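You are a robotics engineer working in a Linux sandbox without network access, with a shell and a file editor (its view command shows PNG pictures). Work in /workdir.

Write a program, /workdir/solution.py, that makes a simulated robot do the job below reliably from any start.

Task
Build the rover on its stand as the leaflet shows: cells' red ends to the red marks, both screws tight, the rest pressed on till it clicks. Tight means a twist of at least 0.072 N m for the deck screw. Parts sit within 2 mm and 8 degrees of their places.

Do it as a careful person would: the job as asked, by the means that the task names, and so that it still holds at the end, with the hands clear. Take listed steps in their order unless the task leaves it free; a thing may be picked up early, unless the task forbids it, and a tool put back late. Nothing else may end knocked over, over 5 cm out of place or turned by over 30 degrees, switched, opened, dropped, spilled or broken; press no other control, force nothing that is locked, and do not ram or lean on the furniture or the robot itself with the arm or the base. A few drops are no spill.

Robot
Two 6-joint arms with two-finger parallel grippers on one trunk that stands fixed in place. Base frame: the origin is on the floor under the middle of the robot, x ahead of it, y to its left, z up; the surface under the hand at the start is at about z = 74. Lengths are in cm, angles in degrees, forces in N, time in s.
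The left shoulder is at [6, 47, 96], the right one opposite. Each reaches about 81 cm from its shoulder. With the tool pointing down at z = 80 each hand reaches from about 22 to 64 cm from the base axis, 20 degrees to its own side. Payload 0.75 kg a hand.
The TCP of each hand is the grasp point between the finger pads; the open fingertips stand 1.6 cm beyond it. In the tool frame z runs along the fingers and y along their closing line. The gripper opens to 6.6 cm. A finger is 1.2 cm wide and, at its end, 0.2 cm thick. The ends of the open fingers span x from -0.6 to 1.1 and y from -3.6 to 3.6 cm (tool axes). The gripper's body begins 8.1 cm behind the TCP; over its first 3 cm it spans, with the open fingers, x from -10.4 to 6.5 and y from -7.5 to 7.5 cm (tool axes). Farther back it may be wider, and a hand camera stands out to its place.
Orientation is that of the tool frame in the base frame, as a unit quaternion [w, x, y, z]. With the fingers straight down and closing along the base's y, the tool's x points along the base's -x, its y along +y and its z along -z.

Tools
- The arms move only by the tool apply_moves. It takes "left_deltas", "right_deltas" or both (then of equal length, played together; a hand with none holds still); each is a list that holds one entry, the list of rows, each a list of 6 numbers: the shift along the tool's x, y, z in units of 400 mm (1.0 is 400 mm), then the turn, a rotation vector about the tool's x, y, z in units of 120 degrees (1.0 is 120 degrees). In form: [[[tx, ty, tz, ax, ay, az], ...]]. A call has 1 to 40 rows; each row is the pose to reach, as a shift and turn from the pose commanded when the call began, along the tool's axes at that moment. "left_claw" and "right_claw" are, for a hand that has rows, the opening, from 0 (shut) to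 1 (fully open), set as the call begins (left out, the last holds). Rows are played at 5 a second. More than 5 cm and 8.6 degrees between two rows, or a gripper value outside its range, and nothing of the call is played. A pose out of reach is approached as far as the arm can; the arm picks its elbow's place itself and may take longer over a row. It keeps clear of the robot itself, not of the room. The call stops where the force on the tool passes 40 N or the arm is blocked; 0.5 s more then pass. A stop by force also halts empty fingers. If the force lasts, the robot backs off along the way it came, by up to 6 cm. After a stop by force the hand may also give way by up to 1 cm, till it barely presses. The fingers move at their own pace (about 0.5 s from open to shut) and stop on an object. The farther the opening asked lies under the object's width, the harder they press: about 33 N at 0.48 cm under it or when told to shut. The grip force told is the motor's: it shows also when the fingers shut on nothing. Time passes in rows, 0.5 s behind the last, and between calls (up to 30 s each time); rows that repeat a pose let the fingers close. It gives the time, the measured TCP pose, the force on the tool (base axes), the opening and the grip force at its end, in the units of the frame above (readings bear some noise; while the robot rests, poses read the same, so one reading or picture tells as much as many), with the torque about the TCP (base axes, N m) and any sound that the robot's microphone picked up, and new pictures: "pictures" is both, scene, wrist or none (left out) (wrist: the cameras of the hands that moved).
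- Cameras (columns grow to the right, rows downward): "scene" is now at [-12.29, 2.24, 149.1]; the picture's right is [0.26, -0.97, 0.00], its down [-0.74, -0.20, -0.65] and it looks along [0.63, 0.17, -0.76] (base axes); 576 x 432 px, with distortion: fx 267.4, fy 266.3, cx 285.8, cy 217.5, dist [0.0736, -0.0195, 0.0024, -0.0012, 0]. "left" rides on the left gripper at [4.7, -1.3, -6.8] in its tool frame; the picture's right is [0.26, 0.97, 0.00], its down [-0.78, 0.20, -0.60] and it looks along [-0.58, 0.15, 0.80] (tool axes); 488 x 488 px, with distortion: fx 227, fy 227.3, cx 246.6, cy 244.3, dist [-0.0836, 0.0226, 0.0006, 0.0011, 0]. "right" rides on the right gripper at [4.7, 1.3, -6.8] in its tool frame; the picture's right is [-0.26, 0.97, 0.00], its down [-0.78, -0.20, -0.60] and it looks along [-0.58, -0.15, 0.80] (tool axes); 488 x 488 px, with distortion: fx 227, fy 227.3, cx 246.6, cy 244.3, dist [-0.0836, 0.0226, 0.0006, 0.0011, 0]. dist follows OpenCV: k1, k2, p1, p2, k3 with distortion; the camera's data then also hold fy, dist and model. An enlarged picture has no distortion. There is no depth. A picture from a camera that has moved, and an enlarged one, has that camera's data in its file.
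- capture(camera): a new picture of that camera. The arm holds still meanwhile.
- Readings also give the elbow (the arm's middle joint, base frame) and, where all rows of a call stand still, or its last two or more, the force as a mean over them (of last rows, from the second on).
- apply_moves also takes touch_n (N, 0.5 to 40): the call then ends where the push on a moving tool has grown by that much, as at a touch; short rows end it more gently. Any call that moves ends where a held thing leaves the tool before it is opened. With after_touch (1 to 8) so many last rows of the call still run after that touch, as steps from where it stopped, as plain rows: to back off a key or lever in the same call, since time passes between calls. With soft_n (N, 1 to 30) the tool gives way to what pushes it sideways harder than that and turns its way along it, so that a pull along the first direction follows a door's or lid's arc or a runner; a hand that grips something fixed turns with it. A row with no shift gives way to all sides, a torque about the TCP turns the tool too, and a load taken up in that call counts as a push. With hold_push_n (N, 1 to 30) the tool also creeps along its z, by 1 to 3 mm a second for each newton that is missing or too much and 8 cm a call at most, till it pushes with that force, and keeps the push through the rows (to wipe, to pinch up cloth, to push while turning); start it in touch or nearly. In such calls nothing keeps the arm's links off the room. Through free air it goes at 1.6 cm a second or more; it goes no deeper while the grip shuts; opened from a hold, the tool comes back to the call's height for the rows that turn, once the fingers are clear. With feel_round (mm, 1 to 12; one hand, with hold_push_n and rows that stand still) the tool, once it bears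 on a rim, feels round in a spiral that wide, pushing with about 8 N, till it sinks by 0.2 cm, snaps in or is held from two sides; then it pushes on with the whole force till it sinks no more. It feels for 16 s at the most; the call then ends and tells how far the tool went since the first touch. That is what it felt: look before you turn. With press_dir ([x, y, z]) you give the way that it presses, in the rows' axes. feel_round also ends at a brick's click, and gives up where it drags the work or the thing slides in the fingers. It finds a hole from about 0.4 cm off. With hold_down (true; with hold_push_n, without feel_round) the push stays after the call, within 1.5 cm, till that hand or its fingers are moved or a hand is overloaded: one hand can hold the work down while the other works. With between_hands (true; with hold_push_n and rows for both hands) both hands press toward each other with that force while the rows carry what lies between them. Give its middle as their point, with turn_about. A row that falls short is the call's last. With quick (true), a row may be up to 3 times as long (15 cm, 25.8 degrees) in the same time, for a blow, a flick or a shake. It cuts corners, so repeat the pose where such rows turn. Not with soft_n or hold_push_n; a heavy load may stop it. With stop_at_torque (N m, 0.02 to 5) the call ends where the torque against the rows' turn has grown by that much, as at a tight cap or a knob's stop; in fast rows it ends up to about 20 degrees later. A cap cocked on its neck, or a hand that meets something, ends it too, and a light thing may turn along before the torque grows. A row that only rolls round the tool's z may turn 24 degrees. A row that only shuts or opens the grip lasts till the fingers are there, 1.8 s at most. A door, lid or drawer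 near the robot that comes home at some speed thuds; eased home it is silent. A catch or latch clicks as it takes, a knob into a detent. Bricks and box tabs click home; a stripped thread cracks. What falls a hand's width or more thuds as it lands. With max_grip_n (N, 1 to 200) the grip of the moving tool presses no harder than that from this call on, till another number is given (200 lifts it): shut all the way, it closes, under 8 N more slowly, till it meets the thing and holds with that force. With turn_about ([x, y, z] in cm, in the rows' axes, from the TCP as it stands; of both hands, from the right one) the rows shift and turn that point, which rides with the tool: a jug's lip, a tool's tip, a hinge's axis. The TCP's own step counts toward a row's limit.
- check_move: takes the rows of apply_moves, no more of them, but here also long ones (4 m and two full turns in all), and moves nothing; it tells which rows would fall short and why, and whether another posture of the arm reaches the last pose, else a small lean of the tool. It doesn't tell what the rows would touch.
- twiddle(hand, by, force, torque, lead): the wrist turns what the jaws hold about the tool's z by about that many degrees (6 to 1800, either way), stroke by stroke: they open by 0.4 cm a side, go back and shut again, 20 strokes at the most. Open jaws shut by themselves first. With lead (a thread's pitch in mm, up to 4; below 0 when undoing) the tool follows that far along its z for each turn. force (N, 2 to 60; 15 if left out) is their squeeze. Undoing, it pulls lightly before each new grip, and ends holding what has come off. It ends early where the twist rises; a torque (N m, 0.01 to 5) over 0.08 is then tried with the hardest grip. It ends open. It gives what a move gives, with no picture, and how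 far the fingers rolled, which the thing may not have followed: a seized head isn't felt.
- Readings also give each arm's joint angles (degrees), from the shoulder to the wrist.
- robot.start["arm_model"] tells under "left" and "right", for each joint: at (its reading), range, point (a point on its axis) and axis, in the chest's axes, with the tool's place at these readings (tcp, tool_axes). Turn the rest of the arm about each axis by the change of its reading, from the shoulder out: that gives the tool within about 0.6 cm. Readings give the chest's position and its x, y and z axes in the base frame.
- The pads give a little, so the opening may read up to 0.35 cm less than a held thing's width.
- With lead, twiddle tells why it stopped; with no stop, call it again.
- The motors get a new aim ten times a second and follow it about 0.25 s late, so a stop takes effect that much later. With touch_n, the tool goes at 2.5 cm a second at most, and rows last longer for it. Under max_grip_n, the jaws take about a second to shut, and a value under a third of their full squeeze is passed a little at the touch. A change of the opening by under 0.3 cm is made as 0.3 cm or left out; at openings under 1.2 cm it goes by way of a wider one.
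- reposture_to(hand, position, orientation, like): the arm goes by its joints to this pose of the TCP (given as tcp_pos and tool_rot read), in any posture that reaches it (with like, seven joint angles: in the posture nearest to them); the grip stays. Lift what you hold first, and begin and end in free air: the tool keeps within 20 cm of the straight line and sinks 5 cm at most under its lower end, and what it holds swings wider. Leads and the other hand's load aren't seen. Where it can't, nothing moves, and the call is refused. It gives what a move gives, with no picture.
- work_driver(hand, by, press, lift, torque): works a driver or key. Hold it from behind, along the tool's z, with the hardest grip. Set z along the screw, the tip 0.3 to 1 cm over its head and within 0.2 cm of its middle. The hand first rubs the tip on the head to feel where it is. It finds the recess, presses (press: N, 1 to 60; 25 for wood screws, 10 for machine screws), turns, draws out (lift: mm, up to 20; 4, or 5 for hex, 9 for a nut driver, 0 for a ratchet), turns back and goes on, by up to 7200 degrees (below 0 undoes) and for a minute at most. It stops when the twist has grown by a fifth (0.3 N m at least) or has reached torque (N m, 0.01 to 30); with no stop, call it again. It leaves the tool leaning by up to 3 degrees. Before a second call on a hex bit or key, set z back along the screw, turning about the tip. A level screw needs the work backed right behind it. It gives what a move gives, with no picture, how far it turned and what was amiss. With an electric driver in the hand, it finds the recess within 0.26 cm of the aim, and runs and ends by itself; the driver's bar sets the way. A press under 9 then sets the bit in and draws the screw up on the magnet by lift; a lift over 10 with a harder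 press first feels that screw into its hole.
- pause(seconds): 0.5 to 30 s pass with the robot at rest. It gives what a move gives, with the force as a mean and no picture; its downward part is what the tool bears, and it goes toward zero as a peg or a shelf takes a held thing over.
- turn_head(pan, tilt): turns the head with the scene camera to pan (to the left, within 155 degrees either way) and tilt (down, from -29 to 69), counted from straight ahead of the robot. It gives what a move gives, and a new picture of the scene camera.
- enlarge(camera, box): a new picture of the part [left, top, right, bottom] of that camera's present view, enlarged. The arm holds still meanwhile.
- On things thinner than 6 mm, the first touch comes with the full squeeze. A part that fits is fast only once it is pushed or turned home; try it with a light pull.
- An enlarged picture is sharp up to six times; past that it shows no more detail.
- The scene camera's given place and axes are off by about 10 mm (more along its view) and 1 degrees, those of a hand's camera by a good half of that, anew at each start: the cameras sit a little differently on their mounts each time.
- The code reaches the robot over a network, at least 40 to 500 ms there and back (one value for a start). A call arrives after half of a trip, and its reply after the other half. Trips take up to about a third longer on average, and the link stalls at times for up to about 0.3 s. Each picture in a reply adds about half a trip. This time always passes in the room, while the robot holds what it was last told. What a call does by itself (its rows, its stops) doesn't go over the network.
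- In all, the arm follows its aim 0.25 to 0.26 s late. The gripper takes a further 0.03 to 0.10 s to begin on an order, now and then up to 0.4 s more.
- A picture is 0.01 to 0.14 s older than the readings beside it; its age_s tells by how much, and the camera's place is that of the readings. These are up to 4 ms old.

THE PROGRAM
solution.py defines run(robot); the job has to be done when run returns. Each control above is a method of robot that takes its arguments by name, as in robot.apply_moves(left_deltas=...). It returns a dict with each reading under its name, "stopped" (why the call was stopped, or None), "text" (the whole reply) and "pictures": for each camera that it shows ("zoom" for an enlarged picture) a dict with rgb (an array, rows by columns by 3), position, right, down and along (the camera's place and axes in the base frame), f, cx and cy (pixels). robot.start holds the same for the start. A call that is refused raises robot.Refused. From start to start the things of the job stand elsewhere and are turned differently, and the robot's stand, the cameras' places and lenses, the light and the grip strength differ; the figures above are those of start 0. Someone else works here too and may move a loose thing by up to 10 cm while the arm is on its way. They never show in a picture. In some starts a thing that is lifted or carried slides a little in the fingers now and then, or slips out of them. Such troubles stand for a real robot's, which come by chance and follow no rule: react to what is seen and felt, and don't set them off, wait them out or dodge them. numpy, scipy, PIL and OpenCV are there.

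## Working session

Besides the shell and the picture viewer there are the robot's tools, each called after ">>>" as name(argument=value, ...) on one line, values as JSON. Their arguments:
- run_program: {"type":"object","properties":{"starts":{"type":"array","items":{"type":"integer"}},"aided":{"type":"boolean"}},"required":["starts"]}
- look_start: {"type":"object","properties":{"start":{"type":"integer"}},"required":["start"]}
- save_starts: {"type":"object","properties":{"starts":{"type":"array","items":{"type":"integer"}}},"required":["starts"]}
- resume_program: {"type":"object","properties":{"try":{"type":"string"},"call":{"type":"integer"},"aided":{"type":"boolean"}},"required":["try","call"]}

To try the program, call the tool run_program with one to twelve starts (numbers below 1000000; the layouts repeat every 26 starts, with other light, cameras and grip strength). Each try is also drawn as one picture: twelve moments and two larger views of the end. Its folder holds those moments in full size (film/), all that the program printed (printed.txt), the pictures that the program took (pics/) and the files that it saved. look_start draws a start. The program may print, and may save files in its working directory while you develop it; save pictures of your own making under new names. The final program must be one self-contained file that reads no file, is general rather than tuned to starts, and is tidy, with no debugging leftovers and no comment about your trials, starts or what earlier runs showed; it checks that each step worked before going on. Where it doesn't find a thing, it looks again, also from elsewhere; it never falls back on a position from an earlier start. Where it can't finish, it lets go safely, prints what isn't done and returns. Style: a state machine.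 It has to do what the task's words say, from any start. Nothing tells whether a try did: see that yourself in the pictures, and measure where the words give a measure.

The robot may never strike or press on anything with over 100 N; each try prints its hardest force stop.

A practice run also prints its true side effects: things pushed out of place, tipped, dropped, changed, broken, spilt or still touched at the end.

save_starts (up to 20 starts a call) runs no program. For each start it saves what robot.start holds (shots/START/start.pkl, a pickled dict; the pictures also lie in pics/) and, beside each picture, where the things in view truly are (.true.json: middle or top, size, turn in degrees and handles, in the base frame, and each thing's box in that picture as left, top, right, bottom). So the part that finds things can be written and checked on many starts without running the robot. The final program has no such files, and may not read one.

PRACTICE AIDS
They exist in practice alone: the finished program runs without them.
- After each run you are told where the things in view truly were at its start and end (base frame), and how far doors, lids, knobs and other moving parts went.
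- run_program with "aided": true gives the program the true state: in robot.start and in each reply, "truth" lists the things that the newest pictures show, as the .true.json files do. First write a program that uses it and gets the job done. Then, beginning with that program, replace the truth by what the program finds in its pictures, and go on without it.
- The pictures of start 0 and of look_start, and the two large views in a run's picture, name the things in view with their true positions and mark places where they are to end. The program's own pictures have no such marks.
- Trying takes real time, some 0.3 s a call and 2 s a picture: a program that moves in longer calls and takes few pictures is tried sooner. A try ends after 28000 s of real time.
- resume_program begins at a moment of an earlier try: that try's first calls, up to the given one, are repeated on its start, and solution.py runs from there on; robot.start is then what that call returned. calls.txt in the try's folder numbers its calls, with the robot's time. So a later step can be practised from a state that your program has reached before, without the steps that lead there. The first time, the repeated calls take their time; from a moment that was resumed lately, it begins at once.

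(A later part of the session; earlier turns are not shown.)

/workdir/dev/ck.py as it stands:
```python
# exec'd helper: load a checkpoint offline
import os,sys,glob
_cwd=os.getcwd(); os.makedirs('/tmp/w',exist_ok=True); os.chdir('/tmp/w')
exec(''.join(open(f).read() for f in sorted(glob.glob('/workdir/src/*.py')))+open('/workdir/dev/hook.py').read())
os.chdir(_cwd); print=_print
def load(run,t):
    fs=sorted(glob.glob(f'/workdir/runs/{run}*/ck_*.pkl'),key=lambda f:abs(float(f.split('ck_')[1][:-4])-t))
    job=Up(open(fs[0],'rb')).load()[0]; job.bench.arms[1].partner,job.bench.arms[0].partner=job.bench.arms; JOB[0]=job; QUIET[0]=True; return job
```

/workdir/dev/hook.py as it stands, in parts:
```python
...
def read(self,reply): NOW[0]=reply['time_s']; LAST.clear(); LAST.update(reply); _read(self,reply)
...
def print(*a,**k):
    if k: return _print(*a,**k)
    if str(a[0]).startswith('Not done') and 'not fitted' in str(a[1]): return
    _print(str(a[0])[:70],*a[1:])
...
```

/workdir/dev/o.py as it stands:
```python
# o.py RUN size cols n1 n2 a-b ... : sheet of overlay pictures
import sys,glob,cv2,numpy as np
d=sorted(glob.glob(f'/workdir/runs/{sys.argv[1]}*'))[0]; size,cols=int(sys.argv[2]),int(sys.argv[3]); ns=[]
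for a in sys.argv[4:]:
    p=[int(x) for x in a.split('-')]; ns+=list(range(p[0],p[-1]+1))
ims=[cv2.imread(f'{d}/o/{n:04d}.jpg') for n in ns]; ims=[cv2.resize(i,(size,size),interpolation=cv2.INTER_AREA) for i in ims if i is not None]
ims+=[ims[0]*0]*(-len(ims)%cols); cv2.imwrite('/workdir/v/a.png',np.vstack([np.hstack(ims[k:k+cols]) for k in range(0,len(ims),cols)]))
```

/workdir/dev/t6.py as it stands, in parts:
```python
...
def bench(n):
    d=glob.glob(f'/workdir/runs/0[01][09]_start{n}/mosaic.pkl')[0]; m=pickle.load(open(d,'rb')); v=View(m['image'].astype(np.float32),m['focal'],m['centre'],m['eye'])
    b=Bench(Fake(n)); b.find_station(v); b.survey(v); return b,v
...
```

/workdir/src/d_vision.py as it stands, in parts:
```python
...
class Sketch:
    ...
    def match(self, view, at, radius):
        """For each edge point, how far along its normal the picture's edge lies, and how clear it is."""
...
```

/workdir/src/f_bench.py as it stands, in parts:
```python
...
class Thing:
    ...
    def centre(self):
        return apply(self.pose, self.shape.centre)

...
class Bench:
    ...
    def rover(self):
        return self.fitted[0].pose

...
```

View /workdir/v/a.png

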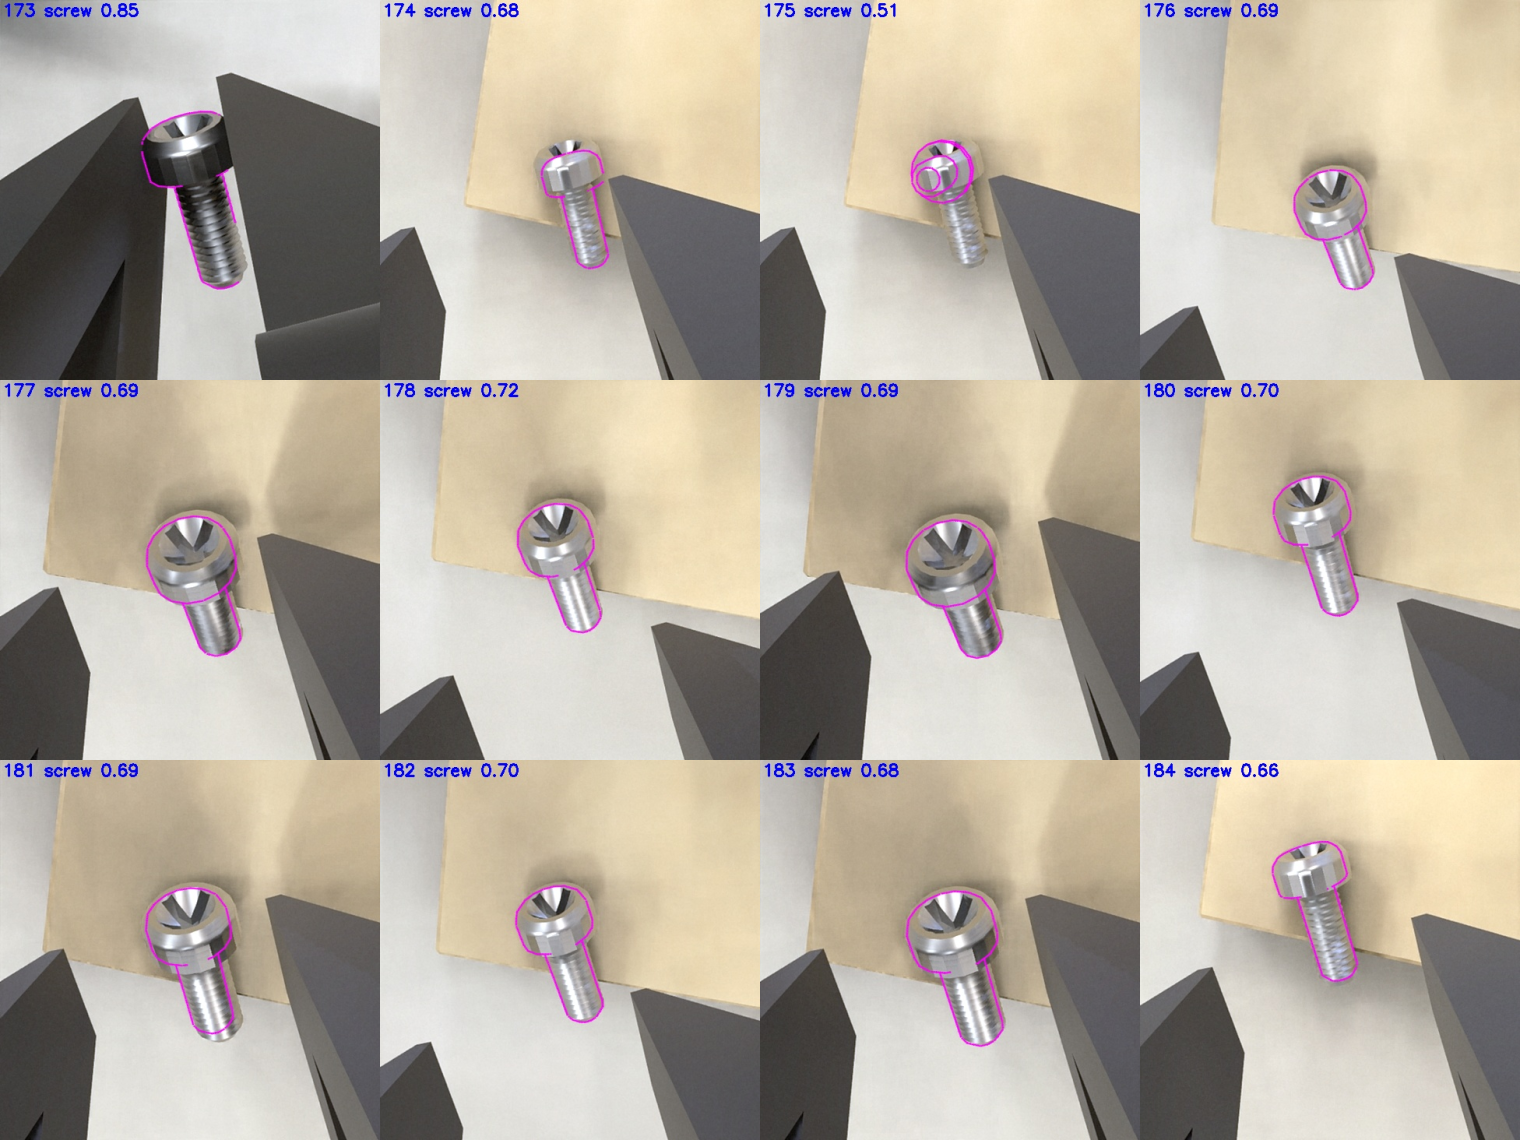

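View /workdir/runs/061_start47/film.png

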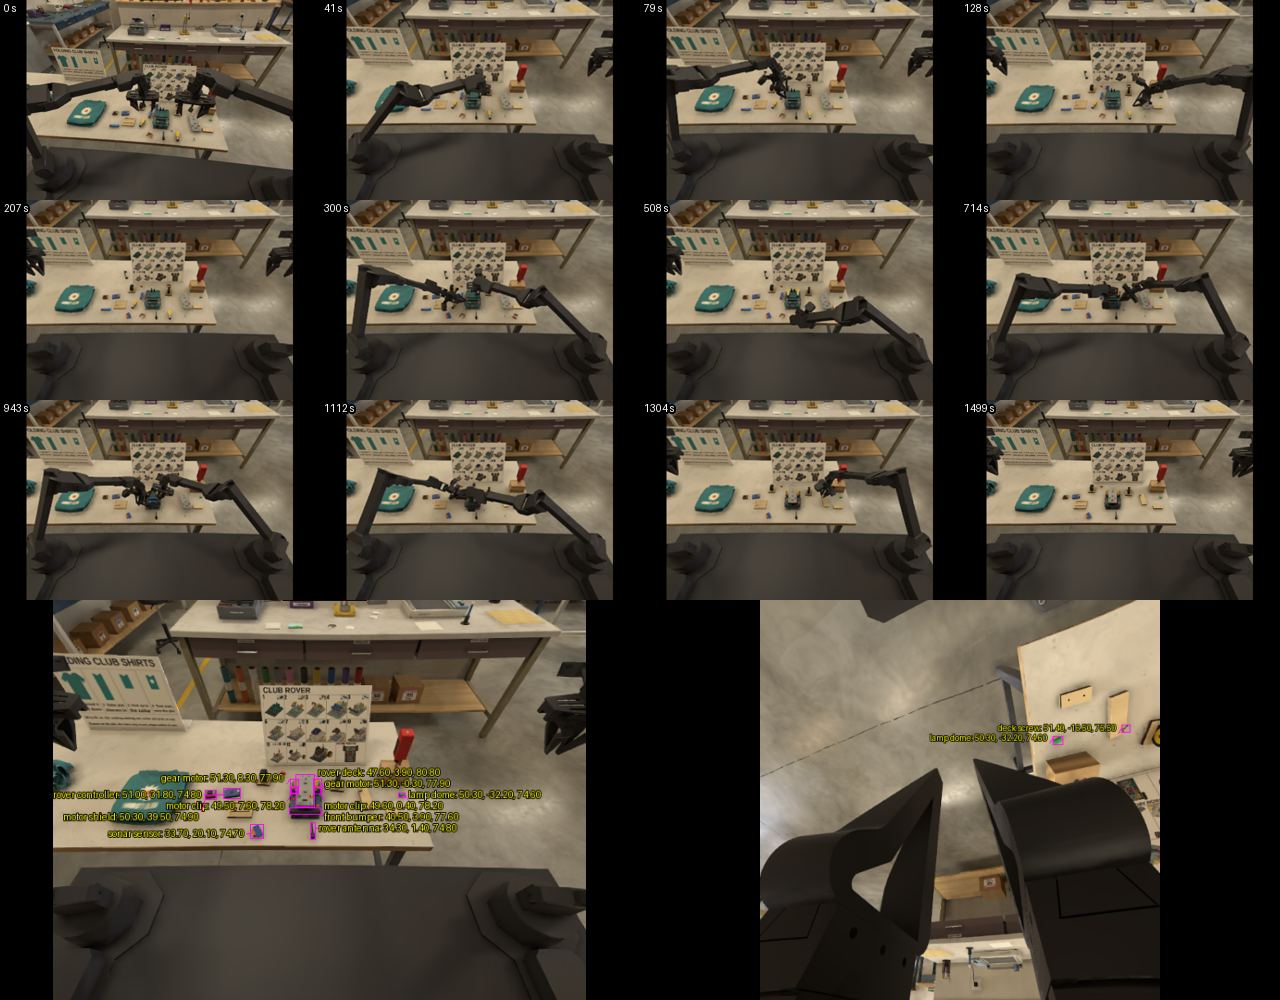

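```bash
cd /workdir; grep -n "PROPPED\|^RESTS\|^USUAL_RESTS\|^TABLE_RESTS\|def laid" -A3 src/c_shapes.py | cut -c1-200 | head -70; grep -v "CK call\| P \| R " runs/061_start43/notes.txt | awk '/^choose t85[0-9]/{f=1} /^choose t1184/{f=0} f' | cut -c1-150 | head -70
```

```text
189:TABLE_RESTS = {kind: [(resting(kind, down), 0.0 if k < len(usual) else 0.5) for k, down in enumerate(usual + rare)]
190-               for kind, (_, usual, rare) in LOOKS.items()}
191:PROPPED = {"wheel": [resting("wheel", -EZ, 0.4)], "deck": [resting("deck", -EZ, 1.2)]}
192:USUAL_RESTS = {kind: [t for t, risk in rests if not risk] + PROPPED.get(kind, []) for kind, rests in TABLE_RESTS.items()}
193:RESTS = {kind: USUAL_RESTS[kind] + [t for t, risk in rests if risk] for kind, rests in TABLE_RESTS.items()}
194:RESTS["holder"], RESTS["driver"], PROPPED["driver"] = [np.eye(4)], [IN_HOLDER], [IN_HOLDER]
195-ROUND = {"cell": EX, "wheel": EX, "screw": EZ, "antenna": EZ, "red dome": EZ, "green dome": EZ}  # about these axes
196-KIT = {"deck": 1, "wheel": 2, "motor": 2, "cell": 2, "controller": 1, "sonar": 1, "shield": 1, "clip": 2, "red dome": 1,
197-       "green dome": 1, "bumper": 1, "antenna": 1, "screw": 2}
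--
206:def laid(kind, t):
207-    """The pose nearest to a given one in which a part rests on the table."""
208-    middle = SHAPES[kind].centre
209-    x, y, z = apply(t, middle)
choose t850 w489 cell
pick t850 w490 cell left cost 0.5 direct True cell tilt 7>0 w1.85 at [59. 50. 75.]
   #128 cell 0.68 sh1.00 [-0.03 -0.1  -0.25  3.48 -8.95 -0.06] n1 r0.8 0.1s
   #129 cell 0.92 sh1.00 [ 0.02 -0.09 -0.16 -0.86  0.58  0.04] n1 r0.8 0.1s
carry t874 w499 cell
   #130 cell 0.91 sh0.81 [ 0.04 -0.09  0.06  0.89  0.59  0.26] n7 r0.9 0.1s
   #131 cell 0.88 sh0.78 [-0.   -0.11  0.15 -1.01  0.05 -0.1 ] n7 r0.9 0.2s
insert t886 w506 cell
   #132 built 0.79 sh0.50 [ 0.06 -0.01  0.09  0.2  -0.14 -0.42] n7 r0.7 0.4s
   #133 built 0.77 sh0.32 [-0.05  0.03  0.02  0.31 -0.13  0.03] n7 r0.7 0.3s
check t906 w517 cell
   #134 built 0.80 sh0.41 [-0.    0.01 -0.03  0.01  0.1  -0.15] n7 r0.7 0.3s
   #135 cell 0.92 sh1.00 [-0.03  0.02 -0.17 -0.31  4.89 -0.02] n1 r0.7 0.1s
  check (np.float64(0.92), array([ 0.02,  0.03, -0.17,  4.89,  0.32, -0.02]))
choose t906 w518 cell
pick t906 w520 cell left cost 5.4 direct True cell tilt 22>0 w1.85 at [43. 38. 75.]
   #136 cell 0.95 sh0.75 [-0.19 -0.14  0.27  0.62  0.34  0.71] n1 r0.8 0.1s
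   #137 cell 0.90 sh0.75 [ 0.1   0.06  0.3   0.33 -1.12  0.09] n1 r0.8 0.1s
  !! Trouble('something blocks the left arm')
recover t937 w532 cell
choose t942 w534 cell
pick t942 w538 cell left cost 7.0 direct True cell tilt 23>0 w1.85 at [42. 37. 75.]
   #138 cell 0.93 sh0.83 [ 0.25  0.02  0.23  0.1  -2.24 -0.46] n1 r0.8 0.1s
   #139 cell 0.90 sh0.77 [ 0.09  0.06  0.24  0.44 -0.71  0.29] n1 r0.8 0.1s
  !! Trouble('something blocks the left arm')
recover t964 w547 cell
choose t969 w548 cell
pick t969 w559 cell left cost 9.2 direct True cell tilt 25>10 w1.85 at [42. 37. 75.]
   #140 cell 0.92 sh0.80 [ 0.2  -0.13  0.15  1.32  0.07 -0.25] n1 r0.8 0.1s
   #141 cell 0.87 sh0.78 [ 0.09  0.15  0.23 -1.29 -3.87  0.6 ] n1 r0.8 0.1s
  !! Trouble('something blocks the left arm')
recover t998 w566 cell
choose t1003 w567 cell
pick t1003 w578 cell left cost 9.0 direct True cell tilt 25>10 w1.85 at [42. 37. 75.]
   #142 cell 0.93 sh0.86 [ 0.34 -0.12  0.11  1.32  0.03 -0.68] n1 r0.8 0.1s
   #143 cell 0.69 sh0.85 [ 0.06  0.01  0.19 -1.48 -8.76  0.16] n1 r0.8 0.1s
  !! Trouble('something blocks the left arm')
recover t1032 w585 cell
choose t1037 w586 cell
pick t1037 w597 cell left cost 10.5 direct True cell tilt 25>10 w1.85 at [43. 37. 75.]
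   #144 cell 0.92 sh0.85 [ 0.31  0.18  0.21 -0.34 -1.81 -0.18] n1 r0.8 0.1s
   #145 cell 0.89 sh0.76 [ 0.03 -0.1   0.19  1.25  1.8  -0.22] n1 r0.8 0.1s
  !! Trouble('something blocks the left arm')
recover t1074 w606 cell
choose t1080 w607 cell
pick t1080 w618 cell left cost 10.5 direct True cell tilt 25>10 w1.85 at [43. 37. 75.]
   #146 cell 0.91 sh0.85 [ 0.21 -0.13  0.19 -0.25 -1.52  0.3 ] n1 r0.8 0.1s
   #147 cell 0.89 sh0.79 [ 0.03 -0.06  0.17  0.97  2.18 -0.08] n1 r0.8 0.1s
  !! Trouble('something blocks the left arm')
recover t1108 w625 cell
choose t1113 w626 cell
pick t1113 w639 cell left cost 12.5 direct True cell tilt 30>25 w1.85 at [43. 37. 75.]
   #148 cell 0.92 sh0.96 [ 0.07 -0.19  0.17  0.03  0.98  0.27] n1 r0.8 0.2s
   #149 cell 0.91 sh0.96 [ 0.07  0.04  0.2  -0.51 -0.32  0.06] n1 r0.8 0.2s
carry t1156 w649 cell
   #150 cell 0.92 sh0.85 [ 0.04 -0.09  0.18 -0.08 -1.12 -1.22] n7 r1.0 0.1s
   #151 cell 0.89 sh0.88 [0.04 0.08 0.2  0.66 0.65 0.02] n7 r1.0 0.2s
insert t1162 w653 cell
   #152 built 0.83 sh0.25 [-0.04  0.02 -0.01  0.31 -0.92 -0.12] n7 r0.7 0.3s
   #153 built 0.80 sh0.14 [ 0.02 -0.04  0.01  0.31 -1.02  0.13] n7 r0.7 0.3s
check t1184 w660 cell
   #154 built 0.81 sh0.32 [-0.05 -0.02 -0.03 -0.23 -0.12  0.07] n7 r0.7 0.4s
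   #155 cell 0.97 sh0.93 [ 0.    0.07 -0.13  0.57 -1.4   0.69] n1 r0.7 0.1s
  check (np.float64(0.97), array([-0.07,  0.  , -0.13,  1.4 ,  0.57,  0.69]))
```

```bash
cd /workdir; grep -v "CK call\| P \| R " runs/061_start50/notes.txt | awk '/^choose .* screw/{f=1} f' | grep -v "built" | cut -c1-150 | head -90
```

```text
choose t1004 w621 screw
pick t1004 w625 screw right cost 8.7 direct True screw tilt 23>60 w0.9 at [ 42. -14.  74.]
   #141 screw 0.82 sh0.86 [ 0.09  0.08 -0.26 -0.24 -0.17 -0.91] n1 r0.8 0.3s
   #142 screw 0.76 sh1.00 [ 0.    0.02 -0.22 -0.66  0.35  0.65] n1 r0.8 0.3s
  touch -0.03
   #143 screw 0.65 sh1.00 [ 0.02  0.11 -0.21 -1.27  1.31  0.99] n1 r0.5 0.3s
  off [-0.09 -0.02  0.08]
carry t1032 w633 screw
   #144 screw 0.81 sh0.87 [ 0.09  0.12 -0.11 -0.87  2.4   7.36] n7 r0.9 0.5s
   #145 screw 0.63 sh0.85 [ 0.27 -0.04 -0.08 -3.24  2.5   0.04] n7 r0.9 0.9s
   #146 screw 0.63 sh0.85 [ 0.27 -0.04 -0.08 -3.24  2.5   0.04] n25 r0.9 2.7s
insert t1044 w644 screw
  hold 14 [-3.97 -0.74  0.32] 40
check t1078 w667 screw
   #153 screw 0.75 sh0.78 [ 0.06 -0.01 -0.08  0.07 -0.07 -3.02] n1 r0.7 0.3s
  check (np.float64(0.75), array([ 0.01,  0.06, -0.08,  0.07,  0.07, -3.02]))
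choose t1088 w671 screw
  !! Trouble('there is no way to bring the screw to its place')
recover t1088 w673 screw
choose t1090 w673 screw
hunt t1090 w673 screw
   #154 screw 0.73 sh1.00 [  0.63   0.02  -0.49 -92.07 -19.44  65.91] n700 r0.9 0.7s
   #155 screw 0.72 sh0.54 [ -0.56  -0.03  -0.12 -57.87  -0.13 123.17] n700 r0.9 0.7s
   #156 screw 0.79 sh1.00 [ -0.17   0.19   0.36 -95.11 -23.82  59.15] n700 r0.9 0.8s
   #157 screw 0.75 sh1.00 [  0.71   0.89   0.35 106.84  72.61 -59.57] n700 r0.9 0.7s
   #158 screw 0.79 sh1.00 [ 0.04  0.26  0.21  1.31  9.18 42.95] n700 r0.9 0.7s
   #159 screw 0.85 sh0.40 [  0.96   0.64  -1.78  57.44  -8.46 -35.14] n700 r0.9 0.6s
   #160 screw 0.85 sh0.61 [   0.86    1.24    0.75  -16.44  -17.56 -114.79] n700 r0.9 0.5s
   #161 screw 0.75 sh1.00 [ -1.02  -1.05   0.65 -54.64  76.02  17.83] n700 r0.9 0.8s
   #162 screw 0.76 sh1.00 [ -0.01   1.06   0.46  65.08  62.19 -61.28] n700 r0.9 0.6s
   #163 screw 0.37 sh1.00 [ 0.44  1.06 -0.49  3.82 -4.14  4.01] n1 r2.5 0.2s
   #164 screw -1.00 sh0.00 [0. 0. 0. 0. 0. 0.] n700 r0.9 0.9s
   #165 screw 0.84 sh1.00 [-2.01 -0.64  1.15 47.43 39.66 81.51] n700 r0.9 1.3s
   #166 screw -1.00 sh0.00 [0. 0. 0. 0. 0. 0.] n700 r0.9 0.6s
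   #167 screw 0.35 sh1.00 [  1.69   0.05  -1.01   9.68 -13.47   8.97] n1 r2.5 0.6s
   #168 screw 0.81 sh0.77 [  -0.49   -0.45    0.55  -68.81  -70.57 -135.08] n700 r0.9 1.0s
   #169 screw 0.92 sh0.50 [  1.33   0.69  -1.86  31.94  42.62 131.15] n700 r0.9 0.6s
   #170 screw 0.84 sh0.47 [  0.05   0.02  -0.26  61.2   18.48 138.28] n700 r0.9 0.6s
   #171 screw -1.00 sh0.00 [0. 0. 0. 0. 0. 0.] n700 r0.9 0.4s
   #172 screw -1.00 sh0.00 [0. 0. 0. 0. 0. 0.] n700 r0.9 0.3s
   #173 screw 0.40 sh1.00 [ -0.01   0.39  -0.13 -34.59  28.04 -39.19] n700 r0.9 0.6s
   #174 screw -1.00 sh0.00 [0. 0. 0. 0. 0. 0.] n700 r0.9 0.4s
   #175 screw 0.68 sh0.72 [  0.15   0.11  -0.11  -5.9  129.77 -88.15] n700 r0.9 0.6s
   #176 screw 0.43 sh0.90 [  0.81  -0.33  -0.69  15.92 -17.15 -94.89] n700 r0.9 0.7s
   #177 screw 0.51 sh0.74 [-0.04  0.04 -0.19 -3.57 18.42 15.82] n1 r2.5 0.3s
   #178 screw 0.91 sh0.22 [ -0.02  -0.23  -0.31 -79.68 -51.2   27.71] n700 r0.9 0.7s
   #179 screw 0.78 sh1.00 [  0.08   0.23  -0.17  41.09 -65.11 130.45] n700 r0.9 0.6s
   #180 screw 0.80 sh1.00 [   0.34    0.03    0.21  -40.96  -16.57 -154.37] n700 r0.9 0.6s
   #181 screw 0.84 sh0.83 [  0.16  -0.24  -1.15  36.76  81.95 -54.65] n700 r0.9 1.7s
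   #182 screw 0.68 sh0.20 [  0.19  -0.43  -0.11   0.85   1.54 -81.12] n700 r0.9 0.6s
   #183 screw 0.72 sh0.75 [  -0.92    0.37    1.27   21.07   39.35 -104.54] n700 r0.9 0.7s
   #184 screw -0.02 sh0.15 [  0.17  -0.48  -0.99 -13.02  -4.08  -1.08] n1 r2.5 0.2s
   #185 screw 0.31 sh1.00 [  3.02   0.54   1.35   0.27 -11.31  -4.29] n1 r2.5 0.3s
   #186 screw 0.67 sh1.00 [ 0.05 -0.01  1.1  27.7  10.39 -9.64] n700 r0.9 1.9s
   #187 screw -1.00 sh0.00 [0. 0. 0. 0. 0. 0.] n700 r0.9 0.4s
   #188 screw 0.76 sh0.32 [  0.01  -0.44   0.43 -43.51   3.39 158.49] n700 r0.9 1.6s
   #189 screw 0.46 sh1.00 [-0.08 -1.04  0.4  -2.28 -6.89 -1.94] n1 r2.5 0.3s
   #190 screw 0.57 sh1.00 [-0.11  0.23 -0.04 -2.81  2.07  0.78] n1 r2.5 0.2s
choose t1185 w742 screw
pick t1185 w749 screw left cost 12.2 direct True screw tilt 45>60 w0.9 at [49. 30. 77.]
   #191 screw 0.37 sh0.72 [-0.29  0.26 -0.58 -3.18  9.3   3.49] n1 r0.8 0.7s
  !! Trouble('the screw is not where it was')
recover t1195 w752 screw
choose t1197 w753 screw
   #192 screw 0.65 sh1.00 [ -0.19  -2.17  -0.45   6.3  -18.07   5.13] n1 r2.5 0.2s
pick t1199 w760 screw left cost 14.2 direct False screw tilt 27>11 w0.9 at [49. 28. 76.]
   #193 screw 0.12 sh1.00 [  0.32   0.14  -0.34 -10.07  -1.35  -3.63] n1 r0.8 0.3s
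  !! Trouble('the screw is not where it was')
recover t1207 w762 screw
choose t1208 w762 screw
   #194 screw 0.53 sh1.00 [  0.13   2.03   1.18 -13.92  21.24  -4.44] n1 r2.5 0.4s
hunt t1210 w764 screw
   #195 screw 0.72 sh1.00 [  -0.08    0.03    1.26  -23.55   40.78 -124.28] n700 r0.9 1.9s
   #196 screw -1.00 sh0.00 [0. 0. 0. 0. 0. 0.] n700 r0.9 0.4s
   #197 screw 0.55 sh0.34 [ 0.54  0.83 -0.17 31.23 78.04 82.71] n700 r0.9 0.9s
   #198 screw 0.63 sh1.00 [ 0.01 -0.02  0.55  4.77  1.51  0.17] n1 r2.5 0.3s
choose t1218 w771 screw
pick t1218 w779 screw left cost 11.0 direct True screw tilt 47>50 w0.9 at [49. 30. 77.]
   #199 screw 0.56 sh0.71 [-0.37 -0.68 -0.1   3.11 18.66  5.13] n1 r0.8 0.3s
   #200 screw 0.57 sh1.00 [-0.01  0.3  -0.99 10.33 11.19  4.2 ] n1 r0.8 0.3s
   > 577 apply_moves stopped in row 12 (left hand): the force on the tool passed its limit at 40 N (the readings are from after the stop); the command
  !! Trouble('the left arm was stopped: stopped in row 12 (left hand): the force on the tool passed its limit at 40 N (the readings are from after the
recover t1234 w784 screw
choose t1239 w786 screw
pick t1239 w791 screw left cost 18.1 direct False screw tilt 15>23 w0.9 at [49. 30. 76.]
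   #201 screw 0.48 sh1.00 [ 0.37 -0.17  0.3   9.29  0.38  0.45] n1 r0.8 0.3s
  !! Trouble('the screw is not where it was')
recover t1255 w795 screw
choose t1256 w795 screw
   #202 screw 0.33 sh1.00 [  0.03   0.75   0.15 -16.12  14.4   -1.43] n1 r2.5 0.2s
```

```bash
cd /workdir; grep -v "CK call\| P \| R \|   #" runs/061_start50/notes.txt | head -50 | cut -c1-150; python3 dev/o.py 061_start43 330 4 136-139 148-149; cp v/a.png v/b.png; python3 - <<'E'
exec(open('/workdir/dev/ck.py').read())
import glob
for t in sorted(float(f.split('ck_')[1][:-4]) for f in glob.glob('runs/061_start50/ck_*'))[:22]:
    job=load('061_start50',t)
    print(t,[ (p.centre.round(1).tolist(),p.vetted,p.shifts) for p in job.bench.loose if p.kind=='screw'])
print(job.bench.rover[:3,3], job.bench.holder.centre,[ (f.kind,f.centre.round()) for f in job.bench.fixtures])
E
```

```text
survey t0 w0 motor
calibrate t10 w23 motor
choose t139 w78 motor
pick t139 w94 motor right cost 13.6 direct False screw tilt 45>45 wNone at [67. -6. 74.]
  touch 0.11
  off [-0.26 -0.14  0.06]
  touch 0.06
  off [-0.04  0.11  0.07]
  !! Trouble("the grip on the screw is 0.0 cm wide, which doesn't fit")
recover t181 w107 motor
choose t186 w108 motor
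pick t188 w115 motor right cost 0.5 direct True motor tilt 10>10 w1.87 at [ 35. -16.  75.]
carry t219 w128 motor
insert t225 w133 motor
  hold 11 [-3.97 -3.64  0.32] 40
check t261 w158 motor
  check (np.float64(0.59), array([ 0.02,  0.03, -0.04, -0.24,  0.51,  0.06]))
choose t270 w162 motor
pick t270 w172 motor right cost 1.1 direct True motor tilt 20>20 w1.87 at [35.  7. 75.]
carry t305 w187 motor
insert t310 w191 motor
  hold 11 [-4.26 -3.47  0.43] 60
check t349 w224 motor
  check (np.float64(0.71), array([ 0.03, -0.07, -0.12,  0.38,  2.59, -0.21]))
choose t359 w229 clip
pick t359 w242 clip right cost 10.1 direct False clip tilt 0>0 w3.4 at [ 35. -27.  75.]
carry t392 w254 clip
set_down t392 w255 clip
choose t410 w266 clip
pick t410 w268 clip right cost 5.1 direct True clip tilt 50>40 w3.4 at [ 34. -17.  75.]
carry t432 w277 clip
insert t445 w285 clip
  hold 10 [-4.03 -3.65  0.38] 50
   > 246 apply_moves heard: snap
choose t502 w322 clip
pick t502 w334 clip left cost 14.8 direct False clip tilt 30>30 w2.7 at [66. 16. 75.]
carry t539 w347 clip
set_down t539 w348 clip
choose t558 w359 clip
pick t558 w368 clip left cost 5.7 direct True clip tilt 50>40 w3.4 at [33. 21. 75.]
carry t583 w378 clip
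insert t597 w387 clip
  hold 11 [ 4.26 -2.95  0.19] 50
   > 303 apply_moves heard: snap
choose t653 w431 cell
pick t653 w433 cell left cost 6.0 direct True cell tilt 31>30 w1.85 at [34. 29. 75.]
carry t675 w442 cell
insert t689 w451 cell
check t704 w459 cell
  check (np.float64(0.97), array([-0.05,  0.01, -0.2 , -2.44, -0.24, -0.29]))
138.6 [([41.6, -14.2, 74.4], False, 0), ([67.4, -5.8, 74.4], False, 0)]
185.7 [([41.6, -14.2, 74.4], True, 0), ([67.2, -5.9, 74.4], False, 0)]
270.5 [([41.6, -14.2, 74.4], True, 0), ([68.5, -4.4, 74.4], True, 0)]
358.8 [([41.6, -14.2, 74.4], True, 0), ([68.5, -4.4, 74.4], True, 0)]
410.4 [([41.6, -14.2, 74.4], True, 0), ([68.5, -4.4, 74.4], True, 0)]
501.5 [([41.6, -14.2, 74.4], True, 0), ([68.5, -4.4, 74.4], True, 0)]
557.5 [([41.6, -14.2, 74.4], True, 0), ([68.5, -4.4, 74.4], True, 0)]
652.9 [([41.6, -14.2, 74.4], True, 0), ([68.5, -4.4, 74.4], True, 0)]
703.9 [([41.6, -14.2, 74.4], True, 0), ([68.5, -4.4, 74.4], True, 0)]
755.4 [([41.6, -14.2, 74.4], True, 0), ([68.5, -4.4, 74.4], True, 0)]
916.3 [([41.6, -14.2, 74.4], True, 0), ([68.5, -4.4, 74.4], True, 0)]
1003.7 [([41.6, -14.2, 74.4], True, 0), ([68.5, -4.4, 74.4], True, 0)]
1088.0 [([68.5, -4.4, 74.4], True, 0)]
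1090.4 []
1184.8 [([49.0, 30.1, 76.8], False, 0)]
1196.7 [([49.0, 30.1, 76.8], True, 0)]
1208.4 [([48.8, 28.0, 76.3], True, 0)]
1217.8 [([49.0, 30.2, 77.0], False, 0)]
1239.0 [([48.6, 29.9, 75.9], True, 0)]
1255.9 [([48.6, 29.9, 75.9], True, 0)]
1284.4 [([48.6, 31.2, 77.3], False, 0)]
1313.6 []
[47.84 -4.82 76.8 ] [ 64.59 -35.67  77.  ] [('platform', array([-8.,  0., 79.])), ('turret', array([ 5., 47., 90.])), ('turret', array([  7., -46.,  90.])), ('stand', array([48., -5., 75.])), ('leaflet', array([78.,  7., 88.])), ('holder', array([ 65., -36.,  77.])), ('driver', array([ 64., -36.,  85.])), ('lump', array([ 43., -37.,  75.])), ('lump', array([43., 18., 75.])), ('lump', array([ 49., -30.,  75.])), ('lump', array([52.,  9., 75.])), ('lump', array([ 57., -16.,  75.])), ('lump', array([49., 51., 76.]))]
```

View /workdir/v/b.png

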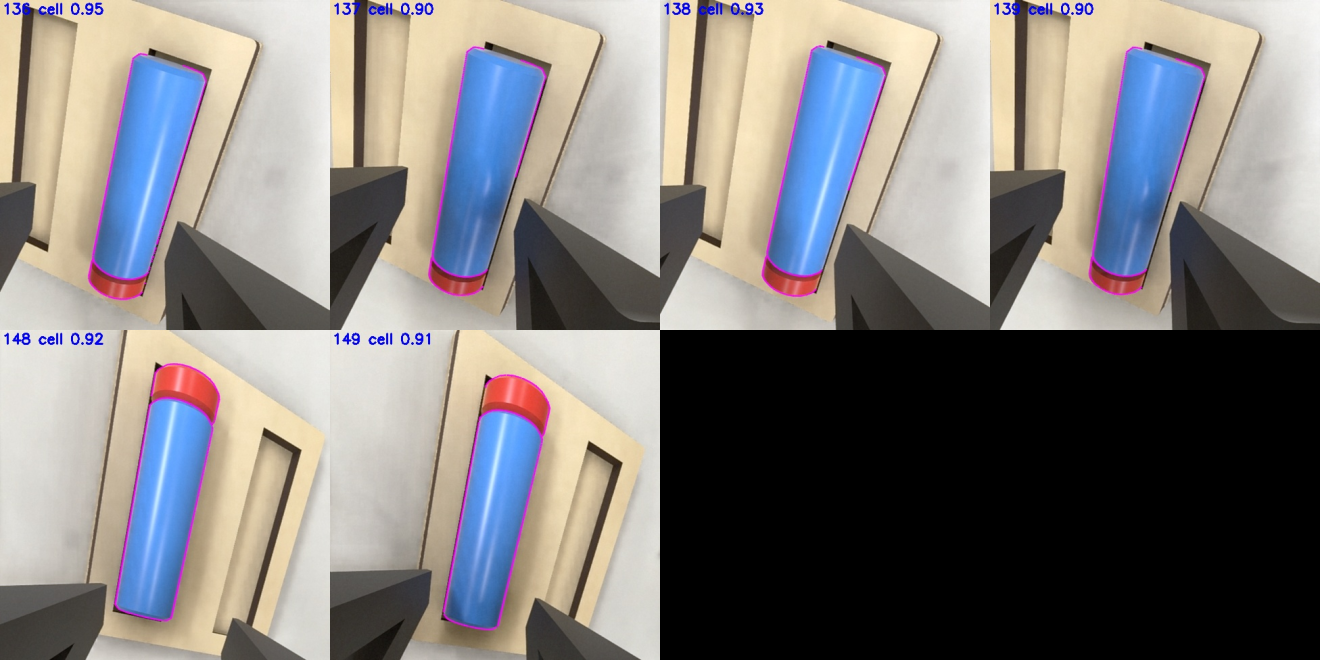

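```bash
cd /workdir; python3 - <<'E'
import json,glob,collections,re
Z=collections.defaultdict(lambda:collections.defaultdict(list))
for d in sorted(glob.glob('shots/*'),key=lambda s:int(s.split('/')[1])):
    seen={}
    for f in glob.glob(d+'/**/*.true.json',recursive=True):
        j=json.load(open(f))
        L=j if isinstance(j,list) else j.get('things',j)
        for t in L:
            p=t.get('middle') or t.get('top')
            seen[(t['name'],tuple(round(v) for v in p))]=p[2]
    for (n,_),z in seen.items(): Z[n][round(z,1)].append(int(d.split('/')[1]))
for n in Z:
    print(n,{z:(v if len(v)<7 else len(v)) for z,v in sorted(Z[n].items())})
E
sed -n 150,212p src/c_shapes.py
```

```text
    def section(back, grow=0.0):
        return [(x, opening / 2 + y, -back) for x in (-0.5 - 0.365 * back - grow, 0.5 + 0.195 * back + grow)
                for y in (0.103 * back, 0.143 + 0.448 * back + grow)]

    root = solid(section(4.0, 0.05) + section(7.0, 0.2) + [(x, y, -9.7) for x, y, _ in section(5.5)], "black")
    return mirrored(solid(section(0) + section(4.2), "black", 30), 1), mirrored(root, 1)


SOLIDS = {"chassis": chassis_solids(), "motor": motor_solids(), "clip": clip_solids(), "cell": cell_solids(),
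          "bumper": bumper_solids(), "deck": deck_solids(),
          "screw": screw_solids("glitter"),
          "plain screw": screw_solids("shiny") + spot(0.36, 0.42, "table") + spot(0.29, 0.423, "steel"),
          "controller": controller_solids(), "shield": shield_solids(), "sonar": sonar_solids(),
          "red dome": dome_solids("red"), "green dome": dome_solids("green"), "antenna": antenna_solids(),
          "wheel": wheel_solids(), "bit": bit_solids(), "handle": handle_solids(), "driver": bit_solids() + handle_solids(),
          "stand": stand_solids(), "leaflet": leaflet_solids(),
          "holder": box((-5.28, 5.28), (-3.5, 3.5), (0, 7.07), "wood") + spot(0.5, 7.07, "black"),
          "platform": box((-30, 14.5), (-75, 75), (74, 84), "black"), "turret": rod(7, (-12, -1), "black")}
IN_HOLDER = shift(0, 0, 0.7)
SOLIDS["driver in holder"] = SOLIDS["holder"] + moved(IN_HOLDER, SOLIDS["driver"])
SHAPES = {name: Shape(solids) for name, solids in SOLIDS.items()}


def resting(kind, down, raised=0.0):
    """The pose of a part that lies on the face nearest to a direction, with its centre over the origin."""
    shape = SHAPES[kind]
    faces = ConvexHull(shape.points).equations
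    face = faces[(faces[:, :3] @ unit(down)).argmax()]
    t = pose(Rotation.align_vectors([-EZ], [face[:3]])[0].as_matrix())
    return shift(*-apply(t, shape.centre)[:2], raised - face[3]) @ t


# For each kind of part: the colour to look for, and how it can lie. First come the ways in which the kit is laid out.
LOOKS = {"motor": ("yellow", [-EZ, EZ], [-EX, EY]), "clip": ("orange", [EY], [-EZ, EZ, EX]), "cell": ("sky", [-EZ], []),
         "bumper": ("black", [-EZ], [(0, 0.2, 1), -EY, EY]), "deck": ("grey", [-EZ], []),
         "screw": ("glitter", [(0, 1, -0.2)], [EZ, -EZ]), "controller": ("navy", [-EZ], [EZ, EX, -EX]),
         "shield": ("green", [-EZ], [EZ, EX]), "sonar": ("navy", [(0, -1, -0.08)], [-EZ, (0, 1, 0.15)]),
         "red dome": ("red", [EY], [-EZ]), "green dome": ("green", [EY], [-EZ]), "antenna": ("black", [EY], [-EZ]),
         "wheel": ("black", [-EZ], [EX, (-1, 0, -0.25)])}
TABLE_RESTS = {kind: [(resting(kind, down), 0.0 if k < len(usual) else 0.5) for k, down in enumerate(usual + rare)]
               for kind, (_, usual, rare) in LOOKS.items()}
PROPPED = {"wheel": [resting("wheel", -EZ, 0.4)], "deck": [resting("deck", -EZ, 1.2)]}
USUAL_RESTS = {kind: [t for t, risk in rests if not risk] + PROPPED.get(kind, []) for kind, rests in TABLE_RESTS.items()}
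RESTS = {kind: USUAL_RESTS[kind] + [t for t, risk in rests if risk] for kind, rests in TABLE_RESTS.items()}
RESTS["holder"], RESTS["driver"], PROPPED["driver"] = [np.eye(4)], [IN_HOLDER], [IN_HOLDER]
ROUND = {"cell": EX, "wheel": EX, "screw": EZ, "antenna": EZ, "red dome": EZ, "green dome": EZ}  # about these axes
KIT = {"deck": 1, "wheel": 2, "motor": 2, "cell": 2, "controller": 1, "sonar": 1, "shield": 1, "clip": 2, "red dome": 1,
       "green dome": 1, "bumper": 1, "antenna": 1, "screw": 2}


def untwisted(kind, t, like):
    """The pose of a part that looks the same as a given one and is nearest to another."""
    axis = ROUND.get(kind, 0 * EZ)
    return t @ spin(*axis * (rotvec(inv(t) @ like) @ axis))


def laid(kind, t):
    """The pose nearest to a given one in which a part rests on the table."""
    middle = SHAPES[kind].centre
    x, y, z = apply(t, middle)
    rest = min(RESTS[kind], key=lambda r: angle_between(r[2, :3], t[2, :3]) + abs(apply(r, middle)[2] + TABLE_TOP - z))
    m = t[:3, :3] @ rest[:3, :3].T
    return shift(x, y, TABLE_TOP) @ spin(0, 0, np.degrees(np.arctan2(m[1, 0] - m[0, 1], m[0, 0] + m[1, 1]))) @ restTraceback (most recent call last):
  File "<stdin>", line 10, in <module>
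TypeError: 'NoneType' object is not subscriptable
```

```bash
cd /workdir; ls shots | tr '\n' ' '; f=$(ls shots/17/pics/*scene*.true.json); head -c 600 $f; python3 - <<'E'
import json,glob,collections,re
Z=collections.defaultdict(lambda:collections.defaultdict(list))
for d in sorted(glob.glob('shots/*'),key=lambda s:int(s.split('/')[1])):
    seen={}
    for f in glob.glob(d+'/**/*.true.json',recursive=True):
        j=json.load(open(f))
        L=j if isinstance(j,list) else j.get('things',j)
        for t in L:
            p=next((v for k,v in t.items() if re.match('mid|top|cent',k)),None)
            if p: seen[(t['name'],tuple(round(v) for v in p))]=p[2]
    for (n,_),z in seen.items(): Z[n][round(z,1)].append(int(d.split('/')[1]))
for n in Z:
    print(n,{z:(v if len(v)<7 else len(v)) for z,v in sorted(Z[n].items())})
E
```

```text
0 1 10 11 12 2 3 4 5 6 7 8 9 gear motor {75.1: 26}
battery cell {74.9: 26}
rover deck {74.8: [6], 75.7: [1, 3], 75.8: [5, 7], 76.0: 8}
motor clip {74.6: 26}
front bumper {74.8: 13}
deck screw {74.3: 11, 74.4: 11}
rover controller {74.8: 13}
motor shield {74.9: 13}
sonar sensor {74.7: 13}
lamp dome {74.6: 24}
rover antenna {74.6: [1], 74.8: 12}
rover wheel {77.0: [2, 4, 7, 9, 10, 11]}ls: cannot access 'shots/17/pics/*scene*.true.json': No such file or directory
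```

>>> save_starts(starts=[13,14,15,16,17,18,19,20,21,22,23,24,25,43])

```text
shots/13: start.pkl, pics/000_scene.true.json, pics/000_right.true.json, pics/000_left.true.json
shots/14: start.pkl, pics/000_scene.true.json, pics/000_right.true.json, pics/000_left.true.json
shots/15: start.pkl, pics/000_scene.true.json, pics/000_right.true.json, pics/000_left.true.json
shots/16: start.pkl, pics/000_scene.true.json, pics/000_right.true.json, pics/000_left.true.json
shots/17: start.pkl, pics/000_scene.true.json, pics/000_right.true.json, pics/000_left.true.json
shots/18: start.pkl, pics/000_scene.true.json, pics/000_right.true.json, pics/000_left.true.json
shots/19: start.pkl, pics/000_scene.true.json, pics/000_right.true.json, pics/000_left.true.json
shots/20: start.pkl, pics/000_scene.true.json, pics/000_right.true.json, pics/000_left.true.json
shots/21: start.pkl, pics/000_scene.true.json, pics/000_right.true.json, pics/000_left.true.json
shots/22: start.pkl, pics/000_scene.true.json, pics/000_right.true.json, pics/000_left.true.json
shots/23: start.pkl, pics/000_scene.true.json, pics/000_right.true.json, pics/000_left.true.json
shots/24: start.pkl, pics/000_scene.true.json, pics/000_right.true.json, pics/000_left.true.json
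shots/25: start.pkl, pics/000_scene.true.json, pics/000_right.true.json, pics/000_left.true.json
shots/43: start.pkl, pics/000_scene.true.json, pics/000_right.true.json, pics/000_left.true.json
```

```bash
cd /workdir; python3 - <<'E'
import json,glob,collections,re
Z=collections.defaultdict(lambda:collections.defaultdict(list))
for d in sorted(glob.glob('shots/*'),key=lambda s:int(s.split('/')[1])):
    seen={}
    for f in glob.glob(d+'/**/*.true.json',recursive=True):
        j=json.load(open(f))
        L=j if isinstance(j,list) else j.get('things',j)
        for t in L:
            p=next((v for k,v in t.items() if re.match('mid|top|cent',k)),None)
            if p: seen[(t['name'],tuple(round(v) for v in p))]=p[2]
    if d[6:] in('17','43'): print(d,[(k,z) for k,z in seen.items() if 'cell' in k[0] or 'screw' in k[0]])
    for (n,_),z in seen.items(): Z[n][round(z,1)].append(int(d.split('/')[1]))
for n in Z:
    print(n,{z:(v if len(v)<7 else len(v)) for z,v in sorted(Z[n].items())})
E
python3 - <<'E'
exec(open('/workdir/dev/ck.py').read())
import glob
for t in sorted(float(f.split('ck_')[1][:-4]) for f in glob.glob('runs/061_start43/ck_*'))[:14]:
    job=load('061_start43',t)
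    print(t,[ (p.centre.round(1).tolist(),p.vetted,p.shifts) for p in job.bench.loose if p.kind=='cell'])
E
```

```text
shots/17 [(('battery cell', (57, 49, 75)), 74.9), (('battery cell', (40, 37, 75)), 75.3), (('deck screw', (63, -15, 74)), 74.3), (('deck screw', (32, -18, 74)), 74.4)]
shots/43 [(('battery cell', (57, 49, 75)), 74.9), (('battery cell', (40, 37, 75)), 75.3), (('deck screw', (63, -15, 74)), 74.3), (('deck screw', (32, -18, 74)), 74.4)]
gear motor {75.1: 54}
battery cell {74.9: 51, 75.3: [17, 19, 43]}
rover deck {74.8: [6], 75.6: [22], 75.7: [1, 3], 75.8: [5, 7, 24], 75.9: [13, 25], 76.0: 18}
motor clip {74.6: 54}
front bumper {74.8: 27}
deck screw {74.3: 24, 74.4: 22}
rover controller {74.8: 27}
motor shield {74.9: 27}
sonar sensor {74.7: 27}
lamp dome {74.6: 51}
rover antenna {74.6: [1], 74.8: 26}
rover wheel {77.0: 11}
184.7 [([58.8, 49.6, 74.9], False, 0), ([42.5, 37.6, 74.9], False, 0)]
218.2 [([58.8, 49.6, 74.9], False, 0), ([42.5, 37.6, 74.9], False, 0)]
278.5 [([58.8, 49.6, 74.9], True, 0), ([42.5, 37.6, 74.9], True, 0)]
290.0 [([58.8, 49.6, 74.9], True, 0), ([42.5, 37.6, 74.9], True, 0)]
299.9 [([58.8, 49.6, 74.9], True, 0), ([42.5, 37.6, 74.9], True, 0)]
408.5 [([58.8, 49.6, 74.9], True, 0), ([42.5, 37.6, 74.9], True, 0)]
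493.6 [([58.8, 49.6, 74.9], True, 0), ([42.5, 37.6, 74.9], True, 0)]
558.2 [([58.8, 49.6, 74.9], True, 0), ([42.5, 37.6, 74.9], True, 0)]
700.6 [([58.8, 49.6, 74.9], True, 0), ([42.5, 37.6, 74.9], True, 0)]
751.0 [([58.8, 49.6, 74.9], True, 0), ([42.5, 37.6, 74.9], True, 0)]
850.4 [([58.8, 49.6, 74.9], True, 0), ([42.5, 37.6, 74.9], True, 0)]
906.5 [([42.5, 37.6, 74.9], True, 0)]
942.2 [([42.2, 37.3, 74.9], True, 0)]
969.1 [([42.4, 37.3, 74.9], True, 0)]
```

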